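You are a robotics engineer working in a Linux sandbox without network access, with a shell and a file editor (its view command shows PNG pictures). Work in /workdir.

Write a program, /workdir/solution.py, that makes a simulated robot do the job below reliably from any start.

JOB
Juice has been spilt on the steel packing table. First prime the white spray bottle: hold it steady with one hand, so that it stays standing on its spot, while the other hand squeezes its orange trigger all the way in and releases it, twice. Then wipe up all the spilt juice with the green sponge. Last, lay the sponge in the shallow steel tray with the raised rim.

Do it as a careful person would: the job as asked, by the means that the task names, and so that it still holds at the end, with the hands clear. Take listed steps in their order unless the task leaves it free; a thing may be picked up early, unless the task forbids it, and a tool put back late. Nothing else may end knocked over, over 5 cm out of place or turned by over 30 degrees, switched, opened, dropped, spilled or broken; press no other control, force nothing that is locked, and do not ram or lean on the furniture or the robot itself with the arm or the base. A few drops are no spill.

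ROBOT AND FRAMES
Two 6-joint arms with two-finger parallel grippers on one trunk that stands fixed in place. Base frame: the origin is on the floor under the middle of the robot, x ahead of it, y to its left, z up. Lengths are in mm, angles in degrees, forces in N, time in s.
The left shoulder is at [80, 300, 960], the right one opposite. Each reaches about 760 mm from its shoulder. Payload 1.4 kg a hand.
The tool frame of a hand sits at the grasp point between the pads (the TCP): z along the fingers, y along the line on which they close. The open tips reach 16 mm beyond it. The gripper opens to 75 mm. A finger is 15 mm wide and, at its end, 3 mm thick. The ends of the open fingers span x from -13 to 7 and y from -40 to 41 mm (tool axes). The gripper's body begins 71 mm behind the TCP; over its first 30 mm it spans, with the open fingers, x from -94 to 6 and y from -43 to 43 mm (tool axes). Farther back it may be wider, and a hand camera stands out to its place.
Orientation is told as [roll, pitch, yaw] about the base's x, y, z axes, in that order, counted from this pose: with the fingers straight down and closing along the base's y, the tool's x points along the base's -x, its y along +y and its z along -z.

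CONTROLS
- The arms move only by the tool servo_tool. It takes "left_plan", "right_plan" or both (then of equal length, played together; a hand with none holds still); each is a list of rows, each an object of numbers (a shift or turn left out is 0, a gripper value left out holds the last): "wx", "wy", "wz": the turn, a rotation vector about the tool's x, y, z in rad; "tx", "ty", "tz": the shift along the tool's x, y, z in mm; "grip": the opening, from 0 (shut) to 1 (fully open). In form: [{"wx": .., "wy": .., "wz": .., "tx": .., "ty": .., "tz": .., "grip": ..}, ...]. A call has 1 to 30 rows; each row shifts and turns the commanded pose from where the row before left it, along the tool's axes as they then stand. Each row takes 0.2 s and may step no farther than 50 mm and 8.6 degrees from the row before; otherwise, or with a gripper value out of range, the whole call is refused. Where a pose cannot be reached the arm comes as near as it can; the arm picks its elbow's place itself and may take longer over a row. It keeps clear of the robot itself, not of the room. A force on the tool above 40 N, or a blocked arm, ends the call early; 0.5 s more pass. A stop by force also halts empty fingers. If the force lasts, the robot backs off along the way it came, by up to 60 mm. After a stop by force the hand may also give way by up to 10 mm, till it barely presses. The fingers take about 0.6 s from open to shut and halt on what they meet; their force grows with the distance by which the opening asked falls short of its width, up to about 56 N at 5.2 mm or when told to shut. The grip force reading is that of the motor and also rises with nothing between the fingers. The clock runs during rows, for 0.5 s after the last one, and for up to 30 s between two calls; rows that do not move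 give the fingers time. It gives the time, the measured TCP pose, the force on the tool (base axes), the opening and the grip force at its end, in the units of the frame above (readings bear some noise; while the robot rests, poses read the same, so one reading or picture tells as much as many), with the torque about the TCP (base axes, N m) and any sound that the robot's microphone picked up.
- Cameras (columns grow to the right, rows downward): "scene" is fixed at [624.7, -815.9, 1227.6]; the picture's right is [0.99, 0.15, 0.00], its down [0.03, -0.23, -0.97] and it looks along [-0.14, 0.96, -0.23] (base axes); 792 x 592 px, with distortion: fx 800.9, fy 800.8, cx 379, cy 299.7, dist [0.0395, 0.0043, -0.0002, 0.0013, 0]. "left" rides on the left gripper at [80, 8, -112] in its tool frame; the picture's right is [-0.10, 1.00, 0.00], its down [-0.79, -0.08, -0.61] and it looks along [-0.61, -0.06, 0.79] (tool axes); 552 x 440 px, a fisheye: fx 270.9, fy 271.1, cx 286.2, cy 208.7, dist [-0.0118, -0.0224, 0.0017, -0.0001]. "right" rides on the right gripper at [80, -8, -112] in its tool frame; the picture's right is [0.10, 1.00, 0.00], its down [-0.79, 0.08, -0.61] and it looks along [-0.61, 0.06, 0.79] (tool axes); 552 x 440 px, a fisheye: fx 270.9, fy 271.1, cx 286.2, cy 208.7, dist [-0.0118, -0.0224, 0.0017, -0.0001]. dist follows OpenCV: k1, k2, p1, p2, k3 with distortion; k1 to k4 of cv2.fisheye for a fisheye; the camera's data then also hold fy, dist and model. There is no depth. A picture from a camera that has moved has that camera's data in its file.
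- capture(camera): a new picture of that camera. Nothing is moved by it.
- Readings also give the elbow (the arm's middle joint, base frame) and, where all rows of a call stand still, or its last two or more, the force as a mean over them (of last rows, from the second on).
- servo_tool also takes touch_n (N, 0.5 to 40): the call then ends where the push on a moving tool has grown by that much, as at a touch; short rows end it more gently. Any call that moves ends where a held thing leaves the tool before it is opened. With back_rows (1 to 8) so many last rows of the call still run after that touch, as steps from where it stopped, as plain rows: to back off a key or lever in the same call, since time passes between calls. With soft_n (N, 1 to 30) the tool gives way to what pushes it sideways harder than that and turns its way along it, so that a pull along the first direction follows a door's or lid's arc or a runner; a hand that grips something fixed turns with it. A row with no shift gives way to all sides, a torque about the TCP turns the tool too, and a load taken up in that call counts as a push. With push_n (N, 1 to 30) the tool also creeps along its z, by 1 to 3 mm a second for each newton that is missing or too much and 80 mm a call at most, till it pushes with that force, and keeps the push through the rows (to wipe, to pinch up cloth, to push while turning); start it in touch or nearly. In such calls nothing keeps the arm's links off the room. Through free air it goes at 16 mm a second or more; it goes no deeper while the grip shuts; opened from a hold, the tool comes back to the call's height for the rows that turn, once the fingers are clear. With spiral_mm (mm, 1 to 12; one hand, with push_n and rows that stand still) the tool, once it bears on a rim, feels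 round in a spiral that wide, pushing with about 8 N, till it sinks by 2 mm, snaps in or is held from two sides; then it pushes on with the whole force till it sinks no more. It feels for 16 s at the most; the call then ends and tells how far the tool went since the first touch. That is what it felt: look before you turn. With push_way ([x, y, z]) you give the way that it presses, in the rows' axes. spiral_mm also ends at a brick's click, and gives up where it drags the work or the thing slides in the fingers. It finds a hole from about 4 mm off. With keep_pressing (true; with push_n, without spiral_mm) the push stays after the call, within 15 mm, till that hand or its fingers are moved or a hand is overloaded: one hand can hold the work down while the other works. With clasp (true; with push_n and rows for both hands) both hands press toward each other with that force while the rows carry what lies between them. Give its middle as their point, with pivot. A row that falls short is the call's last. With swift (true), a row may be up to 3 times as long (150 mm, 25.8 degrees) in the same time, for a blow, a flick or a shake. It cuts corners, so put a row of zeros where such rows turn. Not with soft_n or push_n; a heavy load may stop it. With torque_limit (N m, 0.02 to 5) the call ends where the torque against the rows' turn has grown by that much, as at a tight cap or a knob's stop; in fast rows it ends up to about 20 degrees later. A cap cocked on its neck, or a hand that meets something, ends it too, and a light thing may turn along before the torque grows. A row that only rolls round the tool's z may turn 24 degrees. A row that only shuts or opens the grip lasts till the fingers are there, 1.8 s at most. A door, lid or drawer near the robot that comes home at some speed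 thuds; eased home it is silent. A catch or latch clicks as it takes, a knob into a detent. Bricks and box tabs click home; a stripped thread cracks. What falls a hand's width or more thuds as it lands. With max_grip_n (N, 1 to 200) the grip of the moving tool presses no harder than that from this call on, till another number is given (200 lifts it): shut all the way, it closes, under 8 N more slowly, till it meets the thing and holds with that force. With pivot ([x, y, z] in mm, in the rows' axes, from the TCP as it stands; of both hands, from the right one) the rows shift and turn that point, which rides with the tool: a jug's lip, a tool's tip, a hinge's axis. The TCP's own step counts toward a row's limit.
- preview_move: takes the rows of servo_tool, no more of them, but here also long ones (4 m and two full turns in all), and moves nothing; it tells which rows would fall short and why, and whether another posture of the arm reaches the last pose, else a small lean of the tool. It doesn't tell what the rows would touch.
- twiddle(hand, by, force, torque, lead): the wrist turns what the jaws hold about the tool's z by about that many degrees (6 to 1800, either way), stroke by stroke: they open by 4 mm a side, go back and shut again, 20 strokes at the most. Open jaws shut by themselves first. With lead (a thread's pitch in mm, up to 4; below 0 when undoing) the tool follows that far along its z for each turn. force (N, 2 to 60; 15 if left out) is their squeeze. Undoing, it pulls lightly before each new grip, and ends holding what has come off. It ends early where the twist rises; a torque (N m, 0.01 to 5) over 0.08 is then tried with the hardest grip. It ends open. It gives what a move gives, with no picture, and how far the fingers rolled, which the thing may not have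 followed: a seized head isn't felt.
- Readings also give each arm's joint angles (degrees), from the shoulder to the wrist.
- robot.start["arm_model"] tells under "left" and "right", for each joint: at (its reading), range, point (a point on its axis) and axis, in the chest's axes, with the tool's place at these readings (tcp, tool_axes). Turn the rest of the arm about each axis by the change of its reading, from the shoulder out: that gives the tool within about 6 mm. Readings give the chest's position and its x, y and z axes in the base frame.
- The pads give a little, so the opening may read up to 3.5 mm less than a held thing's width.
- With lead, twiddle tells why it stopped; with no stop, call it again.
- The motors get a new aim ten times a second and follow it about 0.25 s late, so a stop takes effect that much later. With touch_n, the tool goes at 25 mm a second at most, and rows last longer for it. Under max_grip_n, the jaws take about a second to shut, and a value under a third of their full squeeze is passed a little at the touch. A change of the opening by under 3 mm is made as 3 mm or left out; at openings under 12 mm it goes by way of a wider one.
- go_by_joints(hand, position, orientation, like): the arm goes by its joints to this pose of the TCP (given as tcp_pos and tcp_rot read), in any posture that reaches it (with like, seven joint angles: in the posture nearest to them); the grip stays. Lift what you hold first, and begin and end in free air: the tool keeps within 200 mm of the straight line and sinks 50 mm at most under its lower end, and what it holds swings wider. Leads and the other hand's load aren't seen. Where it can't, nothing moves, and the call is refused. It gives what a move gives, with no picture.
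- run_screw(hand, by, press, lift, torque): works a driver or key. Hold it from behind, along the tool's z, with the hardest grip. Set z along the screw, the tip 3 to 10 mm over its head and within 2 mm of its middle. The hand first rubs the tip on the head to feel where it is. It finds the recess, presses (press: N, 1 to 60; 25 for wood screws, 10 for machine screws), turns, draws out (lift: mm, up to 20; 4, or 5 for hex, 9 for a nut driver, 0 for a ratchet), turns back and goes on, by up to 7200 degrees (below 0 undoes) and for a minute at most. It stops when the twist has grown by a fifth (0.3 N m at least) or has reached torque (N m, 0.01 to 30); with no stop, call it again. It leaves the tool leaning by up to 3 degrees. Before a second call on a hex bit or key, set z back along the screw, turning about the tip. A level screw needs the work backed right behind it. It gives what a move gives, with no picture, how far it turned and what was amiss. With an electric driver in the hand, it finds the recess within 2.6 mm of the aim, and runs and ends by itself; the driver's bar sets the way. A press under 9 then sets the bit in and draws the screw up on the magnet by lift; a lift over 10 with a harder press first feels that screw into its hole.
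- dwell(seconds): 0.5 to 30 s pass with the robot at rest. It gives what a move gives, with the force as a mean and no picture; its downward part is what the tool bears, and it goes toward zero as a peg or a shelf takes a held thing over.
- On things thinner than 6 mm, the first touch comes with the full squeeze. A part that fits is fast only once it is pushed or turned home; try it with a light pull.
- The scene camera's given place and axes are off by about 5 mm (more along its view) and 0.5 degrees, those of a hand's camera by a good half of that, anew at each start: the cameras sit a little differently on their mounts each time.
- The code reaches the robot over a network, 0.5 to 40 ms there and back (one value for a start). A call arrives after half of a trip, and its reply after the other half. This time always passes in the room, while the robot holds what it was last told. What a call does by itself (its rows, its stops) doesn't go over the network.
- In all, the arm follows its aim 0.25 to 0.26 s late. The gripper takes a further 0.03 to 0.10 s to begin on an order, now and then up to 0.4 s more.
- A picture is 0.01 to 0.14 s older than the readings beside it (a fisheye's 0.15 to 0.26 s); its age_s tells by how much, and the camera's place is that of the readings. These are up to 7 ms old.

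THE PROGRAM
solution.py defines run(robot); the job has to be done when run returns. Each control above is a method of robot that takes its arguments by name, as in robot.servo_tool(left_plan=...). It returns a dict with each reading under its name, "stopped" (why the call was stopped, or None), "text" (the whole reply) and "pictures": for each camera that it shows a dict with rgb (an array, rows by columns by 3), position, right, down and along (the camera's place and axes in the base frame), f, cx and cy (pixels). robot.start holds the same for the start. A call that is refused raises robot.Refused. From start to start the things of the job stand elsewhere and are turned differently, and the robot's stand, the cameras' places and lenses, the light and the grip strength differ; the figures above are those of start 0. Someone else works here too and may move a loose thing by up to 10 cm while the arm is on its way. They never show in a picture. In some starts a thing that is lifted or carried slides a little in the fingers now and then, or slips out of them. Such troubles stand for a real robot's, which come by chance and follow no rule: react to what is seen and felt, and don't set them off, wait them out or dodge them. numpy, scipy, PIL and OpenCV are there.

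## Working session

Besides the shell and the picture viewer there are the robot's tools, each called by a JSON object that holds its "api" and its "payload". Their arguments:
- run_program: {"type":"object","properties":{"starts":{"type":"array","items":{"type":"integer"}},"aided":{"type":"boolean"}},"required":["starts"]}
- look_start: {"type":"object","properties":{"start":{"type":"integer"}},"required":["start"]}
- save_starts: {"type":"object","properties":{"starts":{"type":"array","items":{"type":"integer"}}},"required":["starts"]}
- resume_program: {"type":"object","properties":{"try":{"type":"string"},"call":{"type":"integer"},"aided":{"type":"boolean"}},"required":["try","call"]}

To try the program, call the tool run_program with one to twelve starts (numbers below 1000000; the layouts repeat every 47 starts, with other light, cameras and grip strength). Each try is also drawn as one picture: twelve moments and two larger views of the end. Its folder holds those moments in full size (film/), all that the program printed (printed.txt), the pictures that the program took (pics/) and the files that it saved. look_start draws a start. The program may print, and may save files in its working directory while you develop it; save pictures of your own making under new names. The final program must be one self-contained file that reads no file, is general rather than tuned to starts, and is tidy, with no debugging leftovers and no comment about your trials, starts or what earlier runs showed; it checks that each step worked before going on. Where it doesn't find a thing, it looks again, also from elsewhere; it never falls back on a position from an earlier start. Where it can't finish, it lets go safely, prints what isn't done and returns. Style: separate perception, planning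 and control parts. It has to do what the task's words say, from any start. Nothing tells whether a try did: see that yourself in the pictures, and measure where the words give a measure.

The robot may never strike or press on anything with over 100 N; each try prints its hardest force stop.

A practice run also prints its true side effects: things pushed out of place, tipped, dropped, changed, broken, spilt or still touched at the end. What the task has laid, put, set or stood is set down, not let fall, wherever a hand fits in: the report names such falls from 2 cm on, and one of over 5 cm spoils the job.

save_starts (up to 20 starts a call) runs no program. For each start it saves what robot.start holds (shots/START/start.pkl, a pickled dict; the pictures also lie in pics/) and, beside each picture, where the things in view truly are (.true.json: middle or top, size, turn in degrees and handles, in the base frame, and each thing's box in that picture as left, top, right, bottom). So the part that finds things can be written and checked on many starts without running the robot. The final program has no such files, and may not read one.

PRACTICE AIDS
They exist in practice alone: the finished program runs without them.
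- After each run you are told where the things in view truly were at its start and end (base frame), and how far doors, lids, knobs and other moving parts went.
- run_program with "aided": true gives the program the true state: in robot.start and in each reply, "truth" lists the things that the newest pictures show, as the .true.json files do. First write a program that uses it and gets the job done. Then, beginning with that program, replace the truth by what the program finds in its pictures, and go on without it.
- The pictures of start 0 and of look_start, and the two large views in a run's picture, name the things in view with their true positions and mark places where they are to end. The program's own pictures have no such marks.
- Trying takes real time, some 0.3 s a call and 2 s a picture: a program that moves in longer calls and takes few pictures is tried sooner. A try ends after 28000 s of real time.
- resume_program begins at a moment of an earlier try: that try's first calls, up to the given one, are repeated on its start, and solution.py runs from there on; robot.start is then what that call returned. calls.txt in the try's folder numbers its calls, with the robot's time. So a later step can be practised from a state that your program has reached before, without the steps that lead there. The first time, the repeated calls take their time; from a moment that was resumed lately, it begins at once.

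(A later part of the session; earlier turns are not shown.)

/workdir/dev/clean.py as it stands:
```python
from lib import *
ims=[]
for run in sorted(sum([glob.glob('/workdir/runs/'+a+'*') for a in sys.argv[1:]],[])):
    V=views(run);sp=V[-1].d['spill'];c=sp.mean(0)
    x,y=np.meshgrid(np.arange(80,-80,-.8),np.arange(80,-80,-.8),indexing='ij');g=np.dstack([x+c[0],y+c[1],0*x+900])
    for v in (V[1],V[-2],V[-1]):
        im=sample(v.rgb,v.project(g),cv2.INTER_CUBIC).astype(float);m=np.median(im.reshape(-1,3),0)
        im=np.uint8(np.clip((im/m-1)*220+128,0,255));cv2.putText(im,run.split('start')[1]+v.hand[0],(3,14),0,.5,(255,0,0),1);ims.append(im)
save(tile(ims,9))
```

```bash
cd /workdir && cat src/e_plan.py
```

```text
# =============================================================================
# PLANNING
# =============================================================================

PROHIBITIVE, HANDLING = 100.0, 8.0
STANDOFF = 85.0
ON_SPOT = 17.0
LANE_WIDTH = 45.0
SPONGE_GRIP = 33.0
VIA_LOW, VIA_HIGH = np.radians([-40, -25, 30, -75, 15, -100]), np.radians([60, 90, 150, 78, 165, 100])


class Setback(Exception):
    """A step cannot go on as things stand."""


class Field:
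    """The distance from some parts, tabulated."""

    MARGIN = 80.0

    def __init__(self, parts, step):
        corners = np.vstack([part.corners for part in parts])
        self.low, self.step = corners.min(0) - self.MARGIN, step
        inside = np.zeros(((corners.max(0) + self.MARGIN - self.low) / step).astype(int), bool)
        for part in parts:
            first, last = ((limit - self.low) // step for limit in (part.corners.min(0), part.corners.max(0)))
            cells = lattice(*map(np.arange, first, last + 2))
            for face in part.faces:
                cells = cells[(self.low + cells * step) @ face[:3] + face[3] < 0.4 * step]
            inside[tuple(cells.astype(int).T)] = True
        self.table = np.float32(ndimage.distance_transform_edt(~inside) * step)

    def __call__(self, frame, points):
        cells = (apply(inverse(frame), points) - self.low) / self.step
        near = ((cells > 0) & (cells < np.array(self.table.shape) - 1)).all(-1)
        distance = np.full(near.shape, self.MARGIN)
        distance[near] = ndimage.map_coordinates(self.table, cells[near].T, order=1)
        return distance


@lru_cache(maxsize=None)
def field(name):
    return Field(*{"bottle": (BOTTLE, 2.0), "head": (BOTTLE[3:5], 2.0), "trigger": (TRIGGER, 2.0),
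                   "sponge": (SPONGE, 3.0), "sealer": (SEALER + SEALER_LINK, 3.0), "tray": (TRAY, 4.0)}[name])


def shortfall(value, least, ample):
    """A cost that grows from 0 at an ample value to 3 at the least, and is prohibitive below that."""
    lack = np.maximum(ample - value, 0) / (ample - least)
    return np.where(lack <= 1, 3 * lack ** 2, PROHIBITIVE + 10 * lack)


def ball_gap(first, second):
    """The least distance between two sets of balls, each a pair of centres (..., n, 3) and radii."""
    (a, radii_a), (b, radii_b) = first, second
    a, b = (np.broadcast_to(c, np.broadcast_shapes(a.shape[:-2], b.shape[:-2], (1,)) + c.shape[-2:]) for c in (a, b))
    return np.array([(cdist(*pair) - radii_a[:, None] - radii_b).min() for pair in zip(a, b)])


def clear_of(name, balls, which=slice(None)):
    """How far some of the balls, given in a thing's frame, stay from it."""
    return (field(name)(pose(), balls[0][..., which, :]) - balls[1][which]).min(-1)


Load = namedtuple("Load", "name hand grasp opening")


class Scene:
    """The things on the table, the spill and the arms' joint offsets, as the planners take them."""

    def __init__(self, places, offsets, spill):
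        self.places, self.offsets, self.spill = places, offsets, spill

    def without(self, name):
        return Scene({key: frame for key, frame in self.places.items() if key != name}, self.offsets, self.spill)

    def reach(self, hand, tools):
        """Joints for the poses, and a cost of their nearness to the arm's limits."""
        joints, spare, room = solve(hand, tools, self.offsets[hand])
        return joints, shortfall(spare, 4, 20) + shortfall(room, 2, 12)

    def clearance(self, balls, above_table=slice(None)):
        """How far sets of balls stay from the things, and some of them from the table."""
        centres, radii = balls
        distance = np.full(centres.shape[:-1], Field.MARGIN)
        distance[..., above_table] = centres[..., above_table, 2] - TABLE_Z
        for name, frame in self.places.items():
            distance = np.minimum(distance, field(name)(frame, centres))
        return (distance - radii).min(-1)

    def arm_cost(self, hand, tools, opening):
        joints, cost = self.reach(hand, tools)
        return cost + shortfall(self.clearance(arm_balls(hand, joints, opening), BEHIND_FINGERS), 8, 25)

    def thing_cost(self, name, frames):
        return shortfall(self.without(name).clearance((apply(frames, SKIN[name]), 0), slice(0)), 5, 18)

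    def load_cost(self, load, frames):
        """The cost of holding a load at each of the frames."""
        return (self.without(load.name).arm_cost(load.hand, frames @ load.grasp, load.opening)
                + self.thing_cost(load.name, frames))

    def from_spill(self, frames):
        return cdist(frames[:, :2, 3], self.spill[::5, :2]).min(1, initial=math.inf)


# ----- grasps on the bottle, in its frame -----

Grasps = namedtuple("Grasps", "tool width entry cost")


def some(grasps, which):
    return Grasps(*(values[which] for values in grasps))


def entry_cost(tools, opening):
    """A cost of how near the open hand comes to the bottle on its way in."""
    sweep = [hand_balls(tools @ shift(z=-back), opening) for back in (0, 10, 25)]
    return (shortfall(clear_of("bottle", sweep[0], BEHIND_FINGERS), 7, 16)
            + shortfall(np.min([clear_of("bottle", balls, FINGERS) for balls in sweep], 0), 3, 7))


def overlap(tools, points):
    """How far the fingers' faces reach over the best covered of the points."""
    x, _, z = np.moveaxis((points - tools[:, None, :3, 3]) @ tools[:, :3, :3], -1, 0)
    return np.min([5 - x, FINGER_TIP - z, 0.69 * x - 0.72 * z + 12.3, 0.83 * x - 0.56 * z + 15], 0).max(1)


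@lru_cache(maxsize=None)
def squeeze_grasps():
    """Pinches across trigger and neck, each attitude at the height and depth that suit it best."""
    side, skew, dip, roll = lattice((-1, 1), range(-21, 22, 7), range(-24, 25, 8), (0, 6, 12)).T
    axes = aim(90 * side + skew, dip, -side * roll)
    across = axes[:, :, 1] * np.sign(axes[:, :1, 1])
    front = across @ TRIGGER_KNEE + 7 * np.abs(across[:, 1])
    back = np.minimum(207 * across[:, 2] - COLLAR_RADIUS, 192 * across[:, 2] - NECK_RADIUS)
    tools, costs = [], []
    for height, depth in lattice(range(194, 211, 2), range(-8, 5, 3)):
        middle = np.array([15.0, 0.0, height])
        tool = pose(axes, middle + across * ((front + back) / 2 - across @ middle)[:, None]) @ shift(z=depth)
        squeezed = hand_balls(shift(*-TRIGGER_STROKE / 2 * across.T) @ tool, front - back - TRIGGER_STROKE)
        headroom = [clear_of("head", balls, FINGERS) for balls in (hand_balls(tool, FULL_OPENING), squeezed)]
        tools.append(tool)
        costs.append(entry_cost(tool, FULL_OPENING) + shortfall(np.min(headroom, 0), 3, 9)
                     + shortfall(overlap(tool, lattice((42,), (0,), range(210, 225, 2))), 1, 8)
                     + shortfall(overlap(tool, lattice((-15,), (0,), range(188, 223, 2))), 4, 9))
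    best = np.argmin(costs, 0), np.arange(len(axes))
    cost = np.array(costs)[best] + (skew / 11) ** 2 + (dip / 30) ** 2 + (roll / 18) ** 2
    return some(Grasps(np.array(tools)[best], front - back, np.full(len(cost), FULL_OPENING), cost), cost < PROHIBITIVE)


@lru_cache(maxsize=None)
def hold_grasps():
    """Grasps on the body, shoulder, neck or head; at a depth of 1 the bottle's axis is between the pads."""
    heights, depths = (60, 90, 105, 120, 135, 150, 165, NECK_HEIGHT, HEAD_HEIGHT), (0.15, 0.3, 0.5, 0.75, 1.0)
    azimuth, dip, level, depth = lattice(range(-180, 180, 10), range(-24, 61, 12), range(len(heights)), depths).T
    height = np.take(heights, level.astype(int))
    on_head = height == HEAD_HEIGHT
    sections = np.array([HEAD_SECTION if z == HEAD_HEIGHT else bottle_section(z - 6, len(HEAD_SECTION)) for z in heights])
    rim = sections[level.astype(int)] @ (1, 1j, 0) * np.exp(-1j * np.radians(azimuth))[:, None]
    nearest = rim.real.min(1)
    tips = 14 + (1 - depth) * nearest
    rows, slip, contacts = np.arange(len(rim)), 0, []
    for side in (-1, 1):
        index = np.where(rim.real < tips[:, None] - 3, side * rim.imag, -np.inf).argmax(1)
        contacts.append((rim[rows, index], np.roll(rim, -1, 1)[rows, index] - rim[rows, index - 1]))
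    (first, _), (second, _) = contacts
    skew = np.degrees(np.abs(np.angle((second - first) / 1j)))
    for contact, tangent in contacts:
        slant = np.degrees(np.abs(np.arcsin(np.cos(np.angle(tangent / (second - first))))))
        slip = np.maximum(slip, slant * (contact.real > tips - 8) * ~on_head)
    skew = np.where(on_head, 1.4 * np.abs(wrap(azimuth, 180)), skew)
    middle = (tips + 0.5j * (first + second).imag) * np.exp(1j * np.radians(azimuth))
    tool = pose(aim(azimuth, dip), stacked(middle.real, middle.imag, height - dip / 8)) @ shift(z=-FINGER_TIP)
    width = np.where(on_head, np.ptp(HEAD_SECTION[:, 1]), (second - first).imag)
    shut, entry = hand_balls(tool, width), np.where(height == NECK_HEIGHT, 2 * COLLAR_RADIUS + 13, FULL_OPENING)
    spare = np.minimum(clear_of("trigger", shut, FINGERS), np.where(on_head, math.inf, clear_of("head", shut, FINGERS)))
    cost = (3 * shortfall(-skew, -29, 0) + shortfall(-slip, -22, -4) + shortfall(tips - nearest, 10, 30) + on_head
            + (dip / 60) ** 2 + entry_cost(tool, entry) + shortfall(spare, 4, 9))
    return some(Grasps(tool, width, entry, cost), cost < PROHIBITIVE)


def approach_cost(scene, hand, bottle, grasps, limit=PROHIBITIVE):
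    """The cost of bringing the open hand to each of the grasps on a bottle that stands so; those that
    are over the limit for their reach alone are not looked into."""
    tools = bottle @ grasps.tool
    cost = scene.reach(hand, tools)[1]
    near = grasps.cost + cost < limit
    if near.any():
        cost[near] = np.max([scene.without("bottle").arm_cost(hand, tools[near] @ shift(z=-back), FULL_OPENING)
                             for back in (0, 30, STANDOFF)], 0)
    return grasps.cost + cost


def crowding_cost(holder_balls, hand, tools, least=10):
    """A cost of how near a hand comes to the holding arm on its way in to each of the poses."""
    postures = [solve(hand, tools @ shift(z=-back))[0] for back in (0, 30, 70)]
    gaps = [ball_gap(holder_balls, arm_balls(hand, joints, FULL_OPENING)) for joints in postures]
    return 1.5 * shortfall(np.min(gaps, 0), least, 26)


Priming = namedtuple("Priming", "cost stand holder hold squeeze", defaults=[None] * 4)


def plan_roles(scene, stand, limit, random):
    """The best hold for one hand and squeeze for the other with the bottle at stand, if under limit."""
    best, firm = Priming(limit), some(hold_grasps(), hold_grasps().cost < 3)
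    for holder, squeezer in OTHER.items():
        roles = ((holder, firm), (squeezer, squeeze_grasps()))
        bounds = [approach_cost(scene, hand, stand, pool, 0).min() for hand, pool in roles]
        if sum(bounds) >= best.cost:
            continue
        pairs = np.add.outer(*(approach_cost(scene, hand, stand, pool, best.cost - bound)
                               for (hand, pool), bound in zip(roles, bounds[::-1])))
        cheap = np.argwhere(pairs < best.cost)
        if len(cheap):
            holds, squeezes = cheap[np.argsort(pairs[tuple(cheap.T)] + 2 * np.log(random.random(len(cheap))))[:600]].T
            hold, squeeze = some(firm, holds), some(squeeze_grasps(), squeezes)
            balls = arm_balls(holder, solve(holder, stand @ hold.tool)[0], hold.width)
            cost = pairs[holds, squeezes] + crowding_cost(balls, squeezer, stand @ squeeze.tool)
            if cost.min() < best.cost:
                best = Priming(cost.min(), stand, holder, some(hold, cost.argmin()), some(squeeze, cost.argmin()))
    return best


def departure_cost(spot, stands):
    """A cost of the bottle's being turned on its spot, and a much higher one of its being off it."""
    turned, _, _, away = np.moveaxis(np.linalg.norm(stands - spot, axis=-2), -1, 0)
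    return 2 * turned + np.interp(away, (0, 10, 43, 53, 300), (0, 1, 9, 24, 40))


def other_stands(scene, spot, x, y, yaws):
    """Poses of the bottle round its spot and where it now stands, with their costs, the cheapest first."""
    here = scene.places["bottle"]
    places = np.vstack([here[:3, 3], spot[:3, 3] + lattice(x, y, (0,))])
    stands = pose((spot @ upright(0, 0, 0, yaws))[:, None, :3, :3], places).reshape(-1, 4, 4)
    cost = (departure_cost(spot, stands) + [carry_height(here, stand) / 5 for stand in stands]
            + scene.thing_cost("bottle", stands) + shortfall(scene.from_spill(stands), 45, 60))
    return [(cost[index], stands[index]) for index in np.argsort(cost) if cost[index] < PROHIBITIVE]


def plan_priming(scene, spot, random):
    """How to prime the bottle as it stands. Only if the two hands cannot both get at it well is it
    turned on its spot first, and only if that will not do either is it brought within their reach."""
    here = scene.places["bottle"]
    best = plan_roles(scene, here, 12, random)
    best = best if best.holder else plan_roles(scene, here, 25, random)
    least = best.cost + departure_cost(spot, here) - HANDLING if best.holder else PROHIBITIVE
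    nearer = -np.r_[0:50:8, 60:220:20]
    patience = 40
    for cost, stand in other_stands(scene, spot, nearer, np.sign(spot[1, 3]) * nearer, range(-90, 91, 15)):
        if cost + 2 >= least or not patience:
            break
        plan = plan_roles(scene, stand, min(least - cost, 12), random)
        if plan.holder and max(gap(stand, here)) > 7:
            patience -= 1
            with suppress(Setback):
                plan_carry(scene, stand)
                best, least = plan, plan.cost + cost
    if not best.holder:
        raise Setback("no way was found for both hands to get at the bottle")
    return best


def plan_squeeze(scene, hand, planned, holder_balls):
    """A squeeze near the planned one that suits where the bottle and the holding hand turn out to be."""
    bottle, pool = scene.places["bottle"], squeeze_grasps()
    cost = (approach_cost(scene, hand, bottle, pool) + crowding_cost(holder_balls, hand, bottle @ pool.tool, 7)
            + np.linalg.norm((pool.tool - planned.tool)[:, :3, :3], axis=(1, 2)))
    if cost.min() >= PROHIBITIVE:
        raise Setback("the second hand cannot get at the trigger")
    return some(pool, cost.argmin())


def carry_height(start, goal):
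    return 17.0 if gap(start, goal)[0] > 4 else 0.0


def plan_carry(scene, goal):
    """A hand and a grasp with which the bottle can be taken to goal. It is taken by its neck or
    head, since its tapering shoulder would slip from the fingers."""
    start = scene.places["bottle"]
    height = carry_height(start, goal)
    pool = some(hold_grasps(), hold_grasps().tool[:, 2, 3] > NECK_HEIGHT - 8)
    costs = np.array([sum(approach_cost(scene, hand, end, pool) for end in (start, goal)) for hand in HANDS])
    costs += np.linalg.norm(pool.tool[:, :2, 3], axis=1) / 3
    while costs.min() < PROHIBITIVE:
        which, index = np.unravel_index(costs.argmin(), costs.shape)
        with suppress(Setback):
            find_carry(scene, Load("bottle", HANDS[which], *some(pool, index)[:2]), start, goal, height)
            return HANDS[which], some(pool, index)
        costs[which, pool.tool[:, :3, 2] @ pool.tool[index, :3, 2] > 0.92] = PROHIBITIVE
    raise Setback("no hand can take the bottle there")


def plan_return(scene, spot):
    """A pose on the bottle's spot that it can be taken to."""
    for _, stand in other_stands(scene, spot, (-8, 0, 8), (-8, 0, 8), (-8, 0, 8)):
        with suppress(Setback):
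            if max(gap(stand, spot)) < ON_SPOT - 5 and plan_carry(scene, stand):
                return stand
    raise Setback("no hand can take the bottle back")


# ----- the sponge -----

def put_cost(scene, load, frames):
    """The cost of lowering a load to each of the frames and letting go, or of taking it from there."""
    opened = load._replace(opening=FULL_OPENING)
    return np.max([scene.load_cost(opened, shift(z=height) @ frames) for height in (0, 35, 70)], 0)


def cheapest(cost, frames):
    return cost.min(initial=PROHIBITIVE), list(frames[np.argsort(cost)[:1]])


def headings(hand, point):
    """Yaws of the sponge that a hand may manage at a point."""
    return bearing(point[:2] - (TURRET_X, SIDE[hand] * TURRET_Y)) + np.arange(-60, 61, 10)


def plan_strokes(wet, scene, load):
    """The cost of taking the sponge sideways over the wet points, lane by lane, and its poses on the way.
    Lanes are cut short where something is in the way; each point should get well under the sponge."""
    choices = [(PROHIBITIVE, [])]
    for yaw, aside in lattice(headings(load.hand, wet.mean(0)), (-20, 0, 20)):
        frame = upright(*wet.mean(0), yaw)
        spots = apply(inverse(frame), wet[::1 + len(wet) // 500])[:, :2]
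        (near, right), (far, left) = spots.min(0) - (8, 16), spots.max(0) + (8, 16)
        borders = np.linspace(near, far, math.ceil((far - near) / LANE_WIDTH) + 1)
        path, costs = [], []
        for index, lane in enumerate((borders[1:] + borders[:-1]) / 2 + aside):
            stops = stacked(lane, np.linspace(right, left, 19)[::(-1) ** index])
            cost = scene.load_cost(load, frame @ shift(*stops.T))
            runs = ndimage.label(cost < PROHIBITIVE)[0]
            if runs.any():
                longest = runs == np.bincount(runs)[1:].argmax() + 1
                path += list(stops[longest])
                costs += list(cost[longest])
        if path:
            cover = (SPONGE_SIZE[:2] / 2 - np.abs(spots[:, None] - path)).min(2).max(1)
            cost = np.mean(costs) + abs(aside) / 10 + (np.clip(24 - cover.min(), 0, 30) / 5) ** 2 + 40 * np.mean(cover < 8)
            choices.append((cost, list(frame @ shift(*np.transpose(path)))))
    return min(choices, key=lambda choice: choice[0])


def plan_laying(scene, load):
    """The cost of laying the sponge in the tray, and the pose for it there."""
    tray = scene.places["tray"]
    x, y, yaw = lattice(np.arange(-30, 31, 10), np.arange(-20, 21, 10), headings(load.hand, tray[:3, 3])).T
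    frames = tray @ upright(x, y, TRAY_FLOOR, yaw - bearing(tray[:3, 0]))
    cost = put_cost(scene, load, frames) + (x ** 2 + y ** 2) / 15 ** 2
    return cheapest(cost, frames)


def sponge_grasp(end, dip, back):
    """A grasp across the sponge, with the fingertips well above the table."""
    axes = aim(0, dip)
    return upright(0, 0, 0, end) @ pose(axes, (-back, 0, 8 - (axes @ (5, 0, FINGER_TIP))[2]))


def plan_rest(table, scene, load):
    """The cost of putting the sponge aside, and a pose for it on the table's known part (a hull), if
    possible one that is off the spill and from which a hand can take it to the tray."""
    middle = scene.spill.mean(0)
    x, y, yaw = lattice(*[middle[axis] + np.arange(-160, 161, 20) for axis in (0, 1)], headings(load.hand, middle)).T
    frames = upright(x, y, TABLE_Z, yaw)
    inside, away = -(stacked(x, y, 1) @ table.equations.T).max(1), scene.from_spill(frames)
    cost = shortfall(inside, 20, 40) + np.interp(away, (0, 60, 65, 80, 200), (30, 18, 5, 2.5, 6.5))
    frames, cost = frames[cost < PROHIBITIVE], cost[cost < PROHIBITIVE]
    cost += put_cost(scene, load, frames)
    frames, cost = frames[cost < PROHIBITIVE], cost[cost < PROHIBITIVE]
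    onward = np.full(len(frames), 40.0)
    for next_load in (Load("sponge", hand, sponge_grasp(0, 45, 3), SPONGE_GRIP) for hand in HANDS):
        onward = np.minimum(onward, plan_laying(scene, next_load)[0] + put_cost(scene, next_load, frames))
    return cheapest(cost + onward, frames)


def poses_for(use, scene, load):
    """The sponge's poses for a use, which is one of the planners above."""
    cost, frames = use(scene, load)
    if cost >= PROHIBITIVE:
        raise Setback("there is no room for the sponge")
    return frames


def plan_sponge_grasp(scene, use, height):
    """The hand and grasp that serve best for taking the sponge, carrying it at height and using it."""
    start, choices = scene.places["sponge"], []
    for hand in HANDS:
        for end, dip, back in lattice((0, 180), (41, 45, 50, 57, 65), (3, 13, 23)):
            load = Load("sponge", hand, sponge_grasp(end, dip, back), SPONGE_GRIP)
            tools = shift(z=[0, 35, 70]) @ start @ load.grasp
            cost = scene.without("sponge").arm_cost(hand, tools, FULL_OPENING).max()
            if cost < PROHIBITIVE:
                more, frames = use(scene, load)
                choices.append((cost + more + (back / 12) ** 2 + ((dip - 60) / 15) ** 2, load, frames))
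    for cost, load, frames in sorted(choices, key=lambda choice: choice[0]):
        with suppress(Setback):
            if cost < PROHIBITIVE and find_carry(scene, load, start, frames[0], height):
                return load
    raise Setback("no hand can take the sponge to where it is needed")


# ----- ways through free air -----

def find_way(scene, hand, start, goal, other_arm, random):
    """Tool poses that lead from the joints start to the joints goal, clear of all."""
    def margin(joints):
        balls = arm_balls(hand, joints, FULL_OPENING)
        return np.minimum(scene.clearance(balls), ball_gap(balls, other_arm))

    def leg(first, second):
        return np.linspace(first, second, 2 + int(np.abs(second - first).max() / math.radians(2.5)))[1:]

    def passable(joints):
        away = cdist(forward(hand, joints)[0][:, :3, 3], forward(hand, ends)[0][:, :3, 3])
        return (margin(joints) > np.minimum(28, (at_ends - 3 + 0.08 * away).min(1))).all()

    ends = np.array([start, goal])
    at_ends = margin(ends)
    for attempt in range(400 if at_ends[1] > 4 else 0):
        detour = random.normal(0, 1, (2, 6)) * math.radians(1.5 * math.sqrt(attempt))
        stops = np.linspace(start, goal, 4)[1:3] + detour * 0.5 + detour[::-1] * 0.5 * (attempt % 2)
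        stops = [start, *np.clip(stops, np.minimum(VIA_LOW, ends.min(0)), np.maximum(VIA_HIGH, ends.max(0))), goal]
        joints = np.vstack([leg(*pair) for pair in zip(stops, stops[1:])])
        if passable(joints[::5]) and passable(joints):
            return list(forward(hand, joints)[0])
    raise Setback(f"the {hand} hand has no clear way")


def find_carry(scene, load, start, goal, height):
    """Poses of a load that lead from start to goal at a height above the table, clear of all."""
    ends = np.array([(*end[:2, 3], bearing(start[:3, 0]) + bearing((inverse(start) @ end)[:3, 0])) for end in (start, goal)])
    line = np.linspace(*ends, 2 + int(np.linalg.norm(ends[1] - ends[0]) / 12))
    around = lattice(*map(np.arange, ends.min(0) - (75, 75, 45), ends.max(0) + (80, 80, 50), [15] * 3))
    for stations in (line, np.vstack([line, around])):
        frames = upright(*stations.T[:2], TABLE_Z + height, stations[:, 2])
        cost = scene.reach(load.hand, frames @ load.grasp)[1]
        cost[cost < PROHIBITIVE] = scene.load_cost(load, frames[cost < PROHIBITIVE])
        cost[[0, len(line) - 1]] = np.minimum(cost[[0, len(line) - 1]], 6)
        if cost.max() < cost[[0, len(line) - 1]].max() + 1 and stations is line:
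            return list(frames)
    free = np.flatnonzero(cost < PROHIBITIVE)
    first, second = free[cKDTree(stations[free]).query_pairs(27, output_type="ndarray").T]
    effort = (1 + np.linalg.norm(stations[first] - stations[second], axis=1)) * (1 + cost[first] + cost[second])
    total, before = dijkstra(csr_matrix((effort, (first, second)), (len(cost),) * 2), False, 0, True)
    way = [len(line) - 1]
    if np.isinf(total[way[0]]):
        raise Setback(f"there is no clear way for the {load.name}")
    while way[0]:
        way.insert(0, before[way[0]])
    return list(frames[way])
```

```bash
cd /workdir && cat src/a_geometry.py src/b_shapes.py; cat runs/026_start324/log.txt; export OMP_NUM_THREADS=1 OPENBLAS_NUM_THREADS=1; python3 dev/clean.py 026
```

```text
import math
from collections import namedtuple
from contextlib import suppress
from functools import lru_cache, partial

import cv2
import numpy as np
from scipy import ndimage
from scipy.sparse import csr_matrix
from scipy.sparse.csgraph import dijkstra
from scipy.spatial import ConvexHull, cKDTree
from scipy.spatial.distance import cdist
from scipy.spatial.transform import Rotation

# =============================================================================
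# GEOMETRY: poses and the arms' kinematics (mm; poses are 4 x 4 matrices)
# =============================================================================

UP = np.array([0.0, 0.0, 1.0])
HANDS = ("left", "right")
SIDE = {"left": 1.0, "right": -1.0}
OTHER = {"left": "right", "right": "left"}
FINGERS_DOWN = np.diag([-1.0, 1.0, -1.0])
FULL_OPENING, FINGER_TIP = 75.0, 16.0

TURRET_X, TURRET_Y, SHOULDER_Z, SHOULDER_OUT = 60.0, 300.0, 960.0, 20.0
UPPER_ARM, FOREARM, WRIST_LINK = 264.0, math.hypot(245.0, 60.0), 74.0
FOREARM_CRANK = math.atan2(60.0, 245.0)
WRIST_IN_TOOL = np.array([-44.0, 0.0, -166.5])
JOINT_LOW = np.radians([-148.0, -88.0, 2.0, -88.0, 2.0, -118.0])
JOINT_HIGH = np.radians([173.0, 118.0, 175.0, 88.0, 178.0, 118.0])


def pose(rotation=np.eye(3), position=(0.0, 0.0, 0.0)):
    result = np.zeros(np.broadcast_shapes(np.shape(rotation)[:-2], np.shape(position)[:-1]) + (4, 4))
    result[..., :3, :3], result[..., :3, 3], result[..., 3, 3] = rotation, position, 1.0
    return result


def stacked(*values):
    return np.stack(np.broadcast_arrays(*values), -1).astype(float)


def lattice(*axes):
    return np.stack(np.meshgrid(*axes), -1).reshape(-1, len(axes)).astype(float)


def shift(x=0.0, y=0.0, z=0.0):
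    return pose(position=stacked(x, y, z))


def inverse(frame):
    return pose(frame[:3, :3].T, -frame[:3, :3].T @ frame[:3, 3])


def apply(frame, points):
    """The points moved by a pose, or by each of several poses."""
    position = frame[:3, 3] if frame.ndim == 2 else frame[..., None, :3, 3]
    return np.asarray(points, float) @ np.swapaxes(frame[..., :3, :3], -1, -2) + position


def turn(vector):
    return Rotation.from_rotvec(vector).as_matrix()


def turn_vector(rotation):
    return Rotation.from_matrix(rotation).as_rotvec()


def unit(vector):
    vector = np.asarray(vector, float)
    return vector / np.maximum(np.linalg.norm(vector, axis=-1, keepdims=True), 1e-9)


def wrap(degrees, period=360.0):
    return (degrees + period / 2) % period - period / 2


def upright(x, y, z, yaw):
    """The pose of a thing that stands at x, y, z with its x axis at the bearing yaw."""
    return pose(turn(stacked(0, 0, np.radians(yaw))), stacked(x, y, z))


def bearing(vector):
    return math.degrees(math.atan2(vector[1], vector[0]))


def aim(azimuth, dip, roll=0.0):
    """Tool axes with the fingers toward azimuth, dip degrees below level, the camera beneath."""
    return Rotation.from_euler("ZYZ", stacked(azimuth, 90 + dip, roll), degrees=True).as_matrix()


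def gap(first, second):
    """How far two poses are apart, in mm and in degrees."""
    cosine = (np.trace(first[:3, :3].T @ second[:3, :3]) - 1) / 2
    return np.linalg.norm(first[:3, 3] - second[:3, 3]), math.degrees(math.acos(np.clip(cosine, -1, 1)))


def difference(first, second):
    """The shift and the turn (base axes, about its origin) that take the second pose to the first."""
    return np.r_[first[:3, 3] - second[:3, 3], turn_vector(first[:3, :3] @ second[:3, :3].T)]


def nudged(frame, change):
    return pose(turn(change[3:]) @ frame[:3, :3], frame[:3, 3] + change[:3])


def between(first, second, share):
    return nudged(first, share * difference(second, first))


def slope(function, point):
    value = function(point)
    return np.column_stack([(function(point + step) - value) / 1e-5 for step in 1e-5 * np.eye(len(point))])


def forward(hand, joints):
    """Tool poses and the points shoulder, elbow, wrist bend and wrist motor for joints (..., 6)."""
    side = SIDE[hand]
    q = np.moveaxis(np.asarray(joints, float), -1, 0)[..., None]
    azimuth = -side * q[0]
    out = np.concatenate([np.cos(azimuth), np.sin(azimuth), 0 * azimuth], -1)
    across = np.concatenate([-np.sin(azimuth), np.cos(azimuth), 0 * azimuth], -1)

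    def leaning(angle):
        return np.sin(angle) * out + np.cos(angle) * UP

    shoulder = np.array([TURRET_X, side * TURRET_Y, SHOULDER_Z]) + SHOULDER_OUT * out
    elbow = shoulder + UPPER_ARM * leaning(q[1])
    bend = elbow + FOREARM * leaning(q[1] + q[2] - FOREARM_CRANK)
    link, back = leaning(q[1] + q[2] + q[3]), leaning(q[1] + q[2] + q[3] - math.pi / 2)
    wrist = bend + WRIST_LINK * link
    swing, roll = side * (q[4] - math.pi / 2), -side * q[5]
    z = np.cos(swing) * link + np.sin(swing) * across
    level_y = np.cos(swing) * across - np.sin(swing) * link
    x = -np.cos(roll) * back + np.sin(roll) * level_y
    y = np.cos(roll) * level_y + np.sin(roll) * back
    tool = np.zeros(wrist.shape[:-1] + (4, 4))
    tool[..., :3, :3] = np.stack([x, y, z], -1)
    tool[..., :3, 3] = wrist - tool[..., :3, :3] @ WRIST_IN_TOOL
    tool[..., 3, 3] = 1.0
    return tool, np.stack([shoulder, elbow, bend, wrist + 62.0 * back], -2)


def solve(hand, tool, offsets=0.0):
    """Elbow-up joints for tool poses (..., 4, 4), the reach to spare (mm) and the least distance
    to a joint's limit (degrees), if the joints stand offsets beyond their readings."""
    side = SIDE[hand]
    x, z = tool[..., :3, 0], tool[..., :3, 2]
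    wrist = tool[..., :3, 3] + tool[..., :3, :3] @ WRIST_IN_TOOL - [TURRET_X, side * TURRET_Y, SHOULDER_Z]
    azimuth = np.arctan2(wrist[..., 1], wrist[..., 0])
    cos, sin = np.cos(azimuth), np.sin(azimuth)
    pitch = (np.arctan2(z[..., 0] * cos + z[..., 1] * sin, z[..., 2]) + 1.0) % (2 * math.pi) - 1.0
    swing = np.arcsin(np.clip(z[..., 1] * cos - z[..., 0] * sin, -1, 1))
    x_out, x_across = x[..., 0] * cos + x[..., 1] * sin, x[..., 1] * cos - x[..., 0] * sin
    x_link = x_out * np.sin(pitch) + x[..., 2] * np.cos(pitch)
    roll = np.arctan2(x_across * np.cos(swing) - x_link * np.sin(swing),
                      x_out * np.cos(pitch) - x[..., 2] * np.sin(pitch))
    out = np.hypot(wrist[..., 0], wrist[..., 1]) - SHOULDER_OUT - WRIST_LINK * np.sin(pitch)
    high = wrist[..., 2] - WRIST_LINK * np.cos(pitch)
    span = np.hypot(out, high)
    fold = np.arccos(np.clip((span ** 2 - UPPER_ARM ** 2 - FOREARM ** 2) / (2 * UPPER_ARM * FOREARM), -1, 1))
    lift = np.arctan2(out, high) - np.arctan2(FOREARM * np.sin(fold), UPPER_ARM + FOREARM * np.cos(fold))
    elbow = fold + FOREARM_CRANK
    joints = np.stack([-side * azimuth, lift, elbow, pitch - lift - elbow,
                       math.pi / 2 + side * swing, -side * roll], -1)
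    room = np.degrees(np.minimum(joints - offsets - JOINT_LOW, JOINT_HIGH - joints + offsets).min(-1))
    return joints, UPPER_ARM + FOREARM - span, room


# =============================================================================
# SHAPES: the things and the hand, each in its own frame
# =============================================================================

TABLE_Z = 900.0
WORK_X, WORK_Y = (260.0, 960.0), (-520.0, 420.0)

# The bottle's x axis points along its nozzle. Rows: height, half width, half thickness.
BOTTLE_PROFILE = np.array([(0, 45, 21.5), (6, 53.7, 29.8), (92, 53.6, 29.6), (101, 52.3, 28.9), (110, 49.8, 27.4),
                           (120, 44.8, 24.8), (134, 37.4, 20.7), (158, 24.6, 20.7), (168, 19.4, 18.7),
                           (180, 13.8, 13.8)], float)
NECK_RADIUS, COLLAR_RADIUS = 13.8, 16.7
NECK_HEIGHT, HEAD_HEIGHT = 187, 255
TRIGGER_KNEE, TRIGGER_STROKE = np.array([47.7, 0.0, 219.0]), 12.0
SPONGE_SIZE = np.array([89.0, 59.0, 32.0])
TRAY_SIZE, TRAY_FLOOR = np.array([212.0, 162.0, 22.0]), 4.0


class Part:
    """A convex piece of one colour."""

    def __init__(self, colour, corners):
        hull = ConvexHull(np.asarray(corners, float))
        self.colour = colour
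        self.corners = hull.points[hull.vertices]
        self.faces = np.unique(hull.equations.round(5), axis=0)

    def moved(self, frame):
        return Part(self.colour, apply(frame, self.corners))

    def entry(self, origin, rays):
        """Where rays from origin enter the piece, in ray lengths; infinite if they miss it."""
        rate = rays @ self.faces[:, :3].T
        length = -(self.faces[:, :3] @ origin + self.faces[:, 3]) / np.where(np.abs(rate) < 1e-9, 1e-9, rate)
        near = np.where(rate <= -1e-9, length, -np.inf).max(1)
        far = np.where(rate > -1e-9, length, np.inf).min(1)
        return np.where((near < far) & (far > 0), near, np.inf)


def oval(z, half_x, half_y, squareness=2.0, count=32):
    angle = np.linspace(0, 2 * math.pi, count, endpoint=False)
    cos, sin = np.cos(angle), np.sin(angle)
    radius = (np.abs(cos) ** squareness + np.abs(sin) ** squareness) ** (-1 / squareness)
    return np.column_stack([half_x * radius * cos, half_y * radius * sin, np.full(count, float(z))])


def bottle_section(z, count=32):
    half_x, half_y = (np.interp(z, BOTTLE_PROFILE[:, 0], BOTTLE_PROFILE[:, i]) for i in (1, 2))
    return oval(z, half_x, half_y, np.interp(z, (140, 172), (2.47, 2.0)), count)


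def drum(colour, radius, low, high):
    return Part(colour, np.vstack([oval(z, radius, radius) for z in (low, high)]))


def slab(colour, side_view, half_width):
    return Part(colour, [(x, y, z) for x, z in side_view for y in (-half_width, half_width)])


def block(colour, low, high):
    return Part(colour, [(x, y, z) for x in (low[0], high[0]) for y in (low[1], high[1]) for z in (low[2], high[2])])


def rounded(part, radius):
    """The part grown by radius, with its edges bevelled."""
    return Part(part.colour, (part.corners[:, None] + radius * np.vstack([np.eye(3), -np.eye(3)])).reshape(-1, 3))


BOTTLE_FIXED = [
    Part("white", np.vstack([bottle_section(z) for z in BOTTLE_PROFILE[:7, 0]])),
    Part("white", np.vstack([bottle_section(z) for z in BOTTLE_PROFILE[6:, 0]])),
    drum("white", NECK_RADIUS, 170, 207),
    rounded(slab("white", [(-19.3, 238.4), (43, 251.3), (40.6, 266.7), (-22.4, 262.8), (-27.7, 260.2)], 9.4), 3),
    rounded(slab("white", [(-19.3, 238.4), (-27.7, 260.2), (-37.5, 232.2), (-36.3, 228.2)], 9.4), 3),
    drum("orange", COLLAR_RADIUS, 207, 224.7),
    drum("orange", 10.9, 224.7, 236),
    rounded(block("orange", (44, -6.6, 251.8), (56.8, 6.6, 265)), 1.5),
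]
TRIGGER = [rounded(slab("orange", [(34.1, 243.2), (39.5, 243), (46.2, 218.9), (40.4, 219.6)], 5.7), 1.5),
           rounded(slab("orange", [(46.2, 218.9), (40.4, 219.6), (42.6, 201), (39.8, 200.8)], 5.7), 1.5)]
BOTTLE = BOTTLE_FIXED + TRIGGER
WHITE_PARTS, ORANGE_PARTS = slice(0, 5), slice(5, None)
HEAD_SECTION = oval(HEAD_HEIGHT, 38, 12.4, 12, 96) + (7, 0, 0)

SPONGE = [rounded(block("green", (-41.4, -26.8, 4.5), (41.4, 26.8, 29.2)), 3)]

# Points on the surfaces of the things that are carried.
SKIN = {"bottle": np.vstack([bottle_section(z, 12) for z in (5, 30, 60, 95, 120, 145, 165, 180, 195)]
                            + [oval(z, COLLAR_RADIUS, COLLAR_RADIUS, count=12) for z in (207, 224)]
                            + [lattice((-40, -20, 0, 20, 45), (-12, 12), (235, 268))]
                            + [lattice((46,), (-7, 7), (199, 210, 222)), lattice((-38,), (-12, 12), (225,))]),
        "sponge": lattice(np.linspace(-0.5, 0.5, 7), np.linspace(-0.5, 0.5, 5), (0, 1)) * SPONGE_SIZE}


def rim_line(half_x, half_y, radius, z):
    """Points on the four corners and four sides of a rounded rectangle (8, n, 3) and their outward directions."""
    centres = np.array([(1, 1, 0), (-1, 1, 0), (-1, -1, 0), (1, -1, 0)]) * (half_x - radius, half_y - radius, 0) + z * UP
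    share = np.linspace(0, 1, 24)[:, None]
    cores, angles = [], []
    for index, (centre, following) in enumerate(zip(centres, np.roll(centres, -1, 0))):
        cores += [centre + 0 * share, centre + share * (following - centre)]
        angles += [(index + share) * math.pi / 2, (index + 1 + 0 * share) * math.pi / 2]
    outward = np.concatenate([np.cos(angles), np.sin(angles), 0 * np.array(angles)], -1)
    return np.array(cores) + radius * outward, outward


TRAY = [block("light", side * np.array(corner), TRAY_SIZE * (side / 2, side / 2, 1))
        for corner in ((91, -81, 0), (-106, 66, 0)) for side in (-1, 1)]
TRAY_RIM, TRAY_RIM_OUTWARD = rim_line(TRAY_SIZE[0] / 2 - 5, TRAY_SIZE[1] / 2 - 5, 24.0, TRAY_SIZE[2])

# The bag sealer beside the bottle; its x axis runs from the hinge to the raised handle.
SEALER = [
    block("blue", (-221, -56, 0), (105, 12, 31)),
    block("blue", (-221, -56, 31), (-151, -9, 74.5)),
    block("blue", (-221, -12, 31), (-204, 12, 74.5)),
    slab("blue", [(-174, 31), (104, 143.5), (95, 162), (-181, 52)], 11.3),
    rounded(slab("dark", [(113, 179), (185, 209), (180, 220), (107, 188.5)], 4.6), 6),
]

SEALER_LINK = [slab("blue", [(95, 162), (104, 143.5), (122, 180), (108, 192)], 8)]

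# The open fingers in the tool frame, from three cross sections each.
FINGER_SECTIONS = [[(5, 38, 17), (5, 40.3, 17), (-3.3, 37.7, 13.8)],
                   [(6.4, 37.7, -12), (6.4, 44, -12), (-18.6, 37.7, -0.8)],
                   [(8.5, 37.7, -54), (8.5, 58.8, -54), (-36.2, 37.7, -27.1)]]
OPEN_FINGERS = [Part("dark", np.array(first + second) * (1, side, 1))
                for side in (-1, 1) for first, second in zip(FINGER_SECTIONS, FINGER_SECTIONS[1:])]


def finger_balls():
    """Balls (x, y, z, radius) that fill both shut fingers, in the tool frame."""
    balls = []
    for side in (-1, 1):
        for z, edge, fin in [(14, 5, -6), (6, 6, -13), (-5, 7, -21), (-18, 9, -30), (-32, 11, -41),
                             (-45, 12, -58), (-59, 13, -92)]:
            radius = max(2.5, 1.5 + 0.155 * (16 - z))
            count = max(2, math.ceil((edge - fin - 2 * radius) / max(1.5 * radius, 7)) + 1)
            balls += [(x, side * radius, z, radius) for x in np.linspace(edge - radius, fin + radius, count)]
    return balls


HAND_BALLS = np.array(finger_balls()
                      + [(x, y, -78, 12) for x in np.linspace(-84, -4, 5) for y in np.linspace(-33, 33, 4)]
                      + [(2, y, -62, 9) for y in np.linspace(-33, 33, 7)]
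                      + [(-44, 0, z, 31) for z in (-105, -130, -155, -175)] + [(-82, 0, -98, 18)]
                      + [(x, 0, -122, 8) for x in (0, 20, 40, 60)] + [(88, 0, -121, 21)], float)
FINGERS = slice(0, len(finger_balls()))
BEHIND_FINGERS = slice(FINGERS.stop, None)


def hand_balls(tool, opening):
    """Centres (..., n, 3) and radii (n) of balls that fill fingers, palm and camera."""
    centres = apply(tool, HAND_BALLS[:, :3])
    half = np.asarray(opening, float)[..., None, None] / 2 * np.sign(HAND_BALLS[FINGERS, 1:2])
    centres[..., FINGERS, :] += half * tool[..., None, :3, 1]
    return centres, HAND_BALLS[:, 3]


def arm_balls(hand, joints, opening):
    """The hand's balls, and those of the wrist and the forearm."""
    tool, points = forward(hand, joints)
    centres, radii = hand_balls(tool, opening)
    elbow, bend, motor = points[..., 1:2, :], points[..., 2:3, :], points[..., 3:4, :]
    forearm = bend + (elbow - bend) * np.linspace(0, 1, 6)[:, None]
    return np.concatenate([centres, motor, forearm], -2), np.r_[radii, 42, 40, 36, 36, 36, 36, 45]
6 9s find sealer [0.86, 0.85]
6 9s find sponge [1.0, 1.0]
6 9s tray 0.39431414 [ 611. -198.] -1.0 least 0.3
6 9s spill 1273 [532. -54. 900.] [628.  10. 900.]
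10 21s track sealer 0.72 273 [ 4.3  4.8  0.7 -0.2 -0.  -1.2]
10 21s track sealer 0.83 267 [-1.8  4.5  3.4 -0.1 -0.1  0.6]
10 21s find bottle [0.78, 0.49]
10 21s SETBACK priming the bottle no way was found for both hands to get at the bottle
12 21s track sealer 0.72 272 [ 2.3 -0.1 -0.4 -0.2  0.  -1.2]
12 21s track sealer 0.81 274 [-1.1 -0.9  0.1 -0.1 -0.1  1.2]
12 21s find bottle [0.77, 0.44]
12 21s SETBACK priming the bottle no way was found for both hands to get at the bottle
14 21s track sealer 0.73 272 [ 1.8 -0.2 -0.2 -0.2  0.  -1.1]
14 21s track sealer 0.79 274 [-0.7 -0.5  0.2 -0.1 -0.1  1. ]
14 21s find bottle [0.75, 0.49]
14 21s SETBACK priming the bottle no way was found for both hands to get at the bottle
16 21s track sealer 0.73 272 [ 1.3  0.1 -0.  -0.2  0.  -1.2]
16 21s track sealer 0.8 274 [-0.8 -0.8  0.2 -0.1 -0.1  1. ]
16 21s find bottle [0.76, 0.49]
16 21s SETBACK priming the bottle no way was found for both hands to get at the bottle
18 21s track sealer 0.72 272 [ 1.5 -0.3 -0.2 -0.2  0.  -1.2]
18 21s track sealer 0.79 274 [-0.3 -0.7  0.1 -0.1 -0.   1.1]
18 21s find bottle [0.74, 0.5]
18 21s SETBACK priming the bottle no way was found for both hands to get at the bottle
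20 21s track sealer 0.74 272 [ 1.  -0.3 -0.  -0.2 -0.  -1.4]
20 21s track sealer 0.81 274 [-0.6 -1.1  0.2 -0.1 -0.1  1.1]
20 21s find bottle [0.75, 0.5]
20 21s SETBACK priming the bottle no way was found for both hands to get at the bottle
```

```bash
cd /workdir && cat dev/lib.py dev/clean.py dev/t7.py dev/sub.py; cat dev/lay.py | head -40; ls runs/026_start324 runs/026_start324/pics | head -40
```

```text
import sys,glob as _g
for _f in sorted(_g.glob('/workdir/src/[a-z]_*.py')): exec(compile(open(_f).read(),_f,'exec'))
from util import load,pics,snum,save,tile,allstarts,pickle,glob,rect,grid
np.set_printoptions(precision=1,suppress=True,linewidth=200)
def rd(r,h): return pose(Rotation.from_euler('xyz',r[h+'_tcp_rot'],degrees=True).as_matrix()@FINGERS_DOWN,r[h+'_tcp_pos'])
def rq(r,h): return np.radians(np.delete(r[h+'_joint angles'],2))
def mkview(c,p,r):
    v=View(p)
    for h in HANDS:
        C,R=arm_balls(h,rq(r,h),r[h+'_width']);v.hide(C,R+(4 if h==c else 18))
    return v
def truth(s):
    d,T=load(s%47);b=T['spray bottle'];c=T['sponge']['centre'];t=T['shallow steel tray'];a=T['third spray bottle trigger']['axis']
    return dict(bottle=upright(*b['centre'][:2],900,bearing(a)-90)@shift(x=-2.2),sponge=upright(c[0],c[1],900,20),tray=upright(*t['centre'][:2],900,t['yaw']),sealer=upright(c[0]+283,c[1]-107,900,90))
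def draw(v,items,sc=3,pad=25,box=None):
    im=cv2.resize(v.rgb,None,fx=sc,fy=sc,interpolation=cv2.INTER_CUBIC);A=[]
    for parts,F in items:
        P,_,o=outline(parts,apply(inverse(F),v.eye),max(1.2,2*np.linalg.norm(apply(F,parts[-1].corners[0])-v.eye)/v.focal[0]));px=v.project(apply(F,P));px=px[v.shows(px)];A.append(px)
        for x,y in px: cv2.circle(im,(int(round((x+.5)*sc-.5)),int(round((y+.5)*sc-.5))),1,(0,255,255) if parts[0].colour not in('blue','green') else (255,0,255),-1)
    A=np.vstack(A)
    if len(A) and pad is not None:
        lo=np.maximum(A.min(0)-pad,0).astype(int)*sc;hi=(A.max(0)+pad).astype(int)*sc;im=im[lo[1]:hi[1],lo[0]:hi[0]]
    return im[::-1,::-1]
def err(F,G): return np.r_[F[:3,3]-G[:3,3],np.degrees(turn_vector(F[:3,:3]@G[:3,:3].T))]
def jac(h,q):
    T=forward(h,q)[0];return np.array([err(forward(h,q+1e-4*e)[0],T) for e in np.eye(6)]).T/np.degrees(1e-4)
def calview(c,p,r):
    v=mkview(c,p,r);w,I=square_up(v,np.eye(3),4. if c!='scene' else .6)
    if c=='scene': v.frame=pose(turn(w)@v.frame[:3,:3],v.eye);v.doubt=(6,.2);return v
    q=rq(r,c);T=forward(c,q)[0];M=inverse(T)@v.frame;dq=np.zeros(6)
    for i in range(3):
        e=np.degrees(turn_vector(turn(w)@T[:3,:3]@forward(c,q+dq)[0][:3,:3].T));dq[3:]+=np.radians(np.linalg.solve(jac(c,q+dq)[3:,3:],e))
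    v.tool=forward(c,q+dq)[0];v.frame=v.tool@M;v.doubt=(6,.3);v.dq=dq;return v
def fitsz(im,w,h):
    s=min(w/im.shape[1],h/im.shape[0]);return cv2.resize(im,None,fx=s,fy=s,interpolation=cv2.INTER_AREA)
def LOG(*a): print(*a)
def views(run):
    run=run if '/' in run else glob.glob('/workdir/runs/'+run+'*')[0]
    L=pickle.load(open(run+'/log.pkl','rb'));out=[]
    for d in pickle.load(open(run+'/views.pkl','rb')):
        v=View(L[d['call']][2]['pictures'][d['hand']]);v.frame=d['frame'];v.hidden=np.unpackbits(d['hidden'])[:v.hidden.size].reshape(v.hidden.shape);v.d=d;v.call=d['call'];v.hand=d['hand'];v.places=d['places'];v.run=run;out.append(v)
    return out
from lib import *
ims=[]
for run in sorted(sum([glob.glob('/workdir/runs/'+a+'*') for a in sys.argv[1:]],[])):
    V=views(run);sp=V[-1].d['spill'];c=sp.mean(0)
    x,y=np.meshgrid(np.arange(80,-80,-.8),np.arange(80,-80,-.8),indexing='ij');g=np.dstack([x+c[0],y+c[1],0*x+900])
    for v in (V[1],V[-2],V[-1]):
        im=sample(v.rgb,v.project(g),cv2.INTER_CUBIC).astype(float);m=np.median(im.reshape(-1,3),0)
        im=np.uint8(np.clip((im/m-1)*220+128,0,255));cv2.putText(im,run.split('start')[1]+v.hand[0],(3,14),0,.5,(255,0,0),1);ims.append(im)
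save(tile(ims,9))
from lib import *
import time,os
from multiprocessing import Pool
def desc(T): z=T[:3,2];return 'az%d dip%d r%d z%d'%(round(bearing(z)),round(-np.degrees(np.arcsin(z[2]))),round(np.degrees(abs(np.arcsin(T[2,1])))),T[2,3])
def job(s):
    G=truth(s);g=lattice(np.arange(-50,50,2),np.arange(-35,35,2),(0,));sp=G['sealer'][:3,3]+[-185,-42,0]+g[np.hypot(g[:,0]/52,g[:,1]/38)<1];sc=Scene(G,{h:np.zeros(6) for h in HANDS},sp);t=time.time();R=np.random.default_rng(int(os.environ.get('SEED',0)))
    o='%d d%d '%(s,np.hypot(*(G['bottle'][:2,3]-[60,-300])))
    try:
        p=plan_priming(sc,G['bottle'],R)
        o+='%.1f %s H[%s] S[%s] %s'%(p.cost,p.holder[0],desc(p.hold.tool),desc(p.squeeze.tool),err(p.stand,G['bottle'])[[0,1,5]].round() if max(gap(p.stand,G['bottle']))>1 else '')
        if max(gap(p.stand,G['bottle']))>1:
            h,g=plan_carry(sc,p.stand);o+=' C%s[%s]'%(h[0],desc(g.tool))
    except Setback as e: o+=' !!'+str(e)
    return o+' %.0fs'%(time.time()-t)
if __name__=='__main__':
  for n in ('bottle','head','trigger','sponge','sealer','tray'):field(n)
  print(len(squeeze_grasps().cost),len(hold_grasps().cost))
  S=[int(a) for a in sys.argv[1:]] or sorted(range(47),key=lambda s:np.hypot(*(truth(s)['bottle'][:2,3]-[60,-300])))
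  with Pool(2) as P:
    for o in P.imap(job,S):print(o,flush=True)
P='/workdir/src/e_plan.py';C='/workdir/src/f_control.py';J='/workdir/src/g_job.py';S='/workdir/src/b_shapes.py';V='/workdir/src/c_vision.py';D='/workdir/src/d_find.py';A='/workdir/src/a_geometry.py'
def sub(f,a,b,n=1):
    s=open(f).read(); assert s.count(a)>=1,(f,a); open(f,'w').write(s.replace(a,b) if n==0 else s.replace(a,b,n))
def span(f,a,z,b):
    s=open(f).read(); i=s.index(a); j=s.index(z,i) if z else len(s); open(f,'w').write(s[:i]+b+s[j:])
from lib import *
o=[]
for s in range(47):
    G=truth(s);b=G['bottle'];p=b[:2,3]
    o.append((np.hypot(*(p-[60,-300])),'%d: dR%d dL%d yaw%d rel%s'%(s,np.hypot(*(p-[60,-300])),np.hypot(*(p-[60,300])),bearing(b[:3,0]),(b-G['sealer'])[:2,3].round().astype(int))))
print(' | '.join(x for _,x in sorted(o)))
runs/026_start324:
calls.txt
film
film.png
log.pkl
log.txt
pics
printed.txt
solution.py
views.pkl

runs/026_start324/pics:
000_left.json
000_left.png
000_right.json
000_right.png
000_scene.json
000_scene.png
006_left.json
006_left.png
007_right.json
007_right.png
011_left.json
011_left.png
012_right.json
012_right.png
013_left.json
013_left.png
015_right.json
015_right.png
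016_left.json
016_left.png
018_right.json
018_right.png
019_left.json
019_left.png
021_right.json
021_right.png
022_left.json
022_left.png
```

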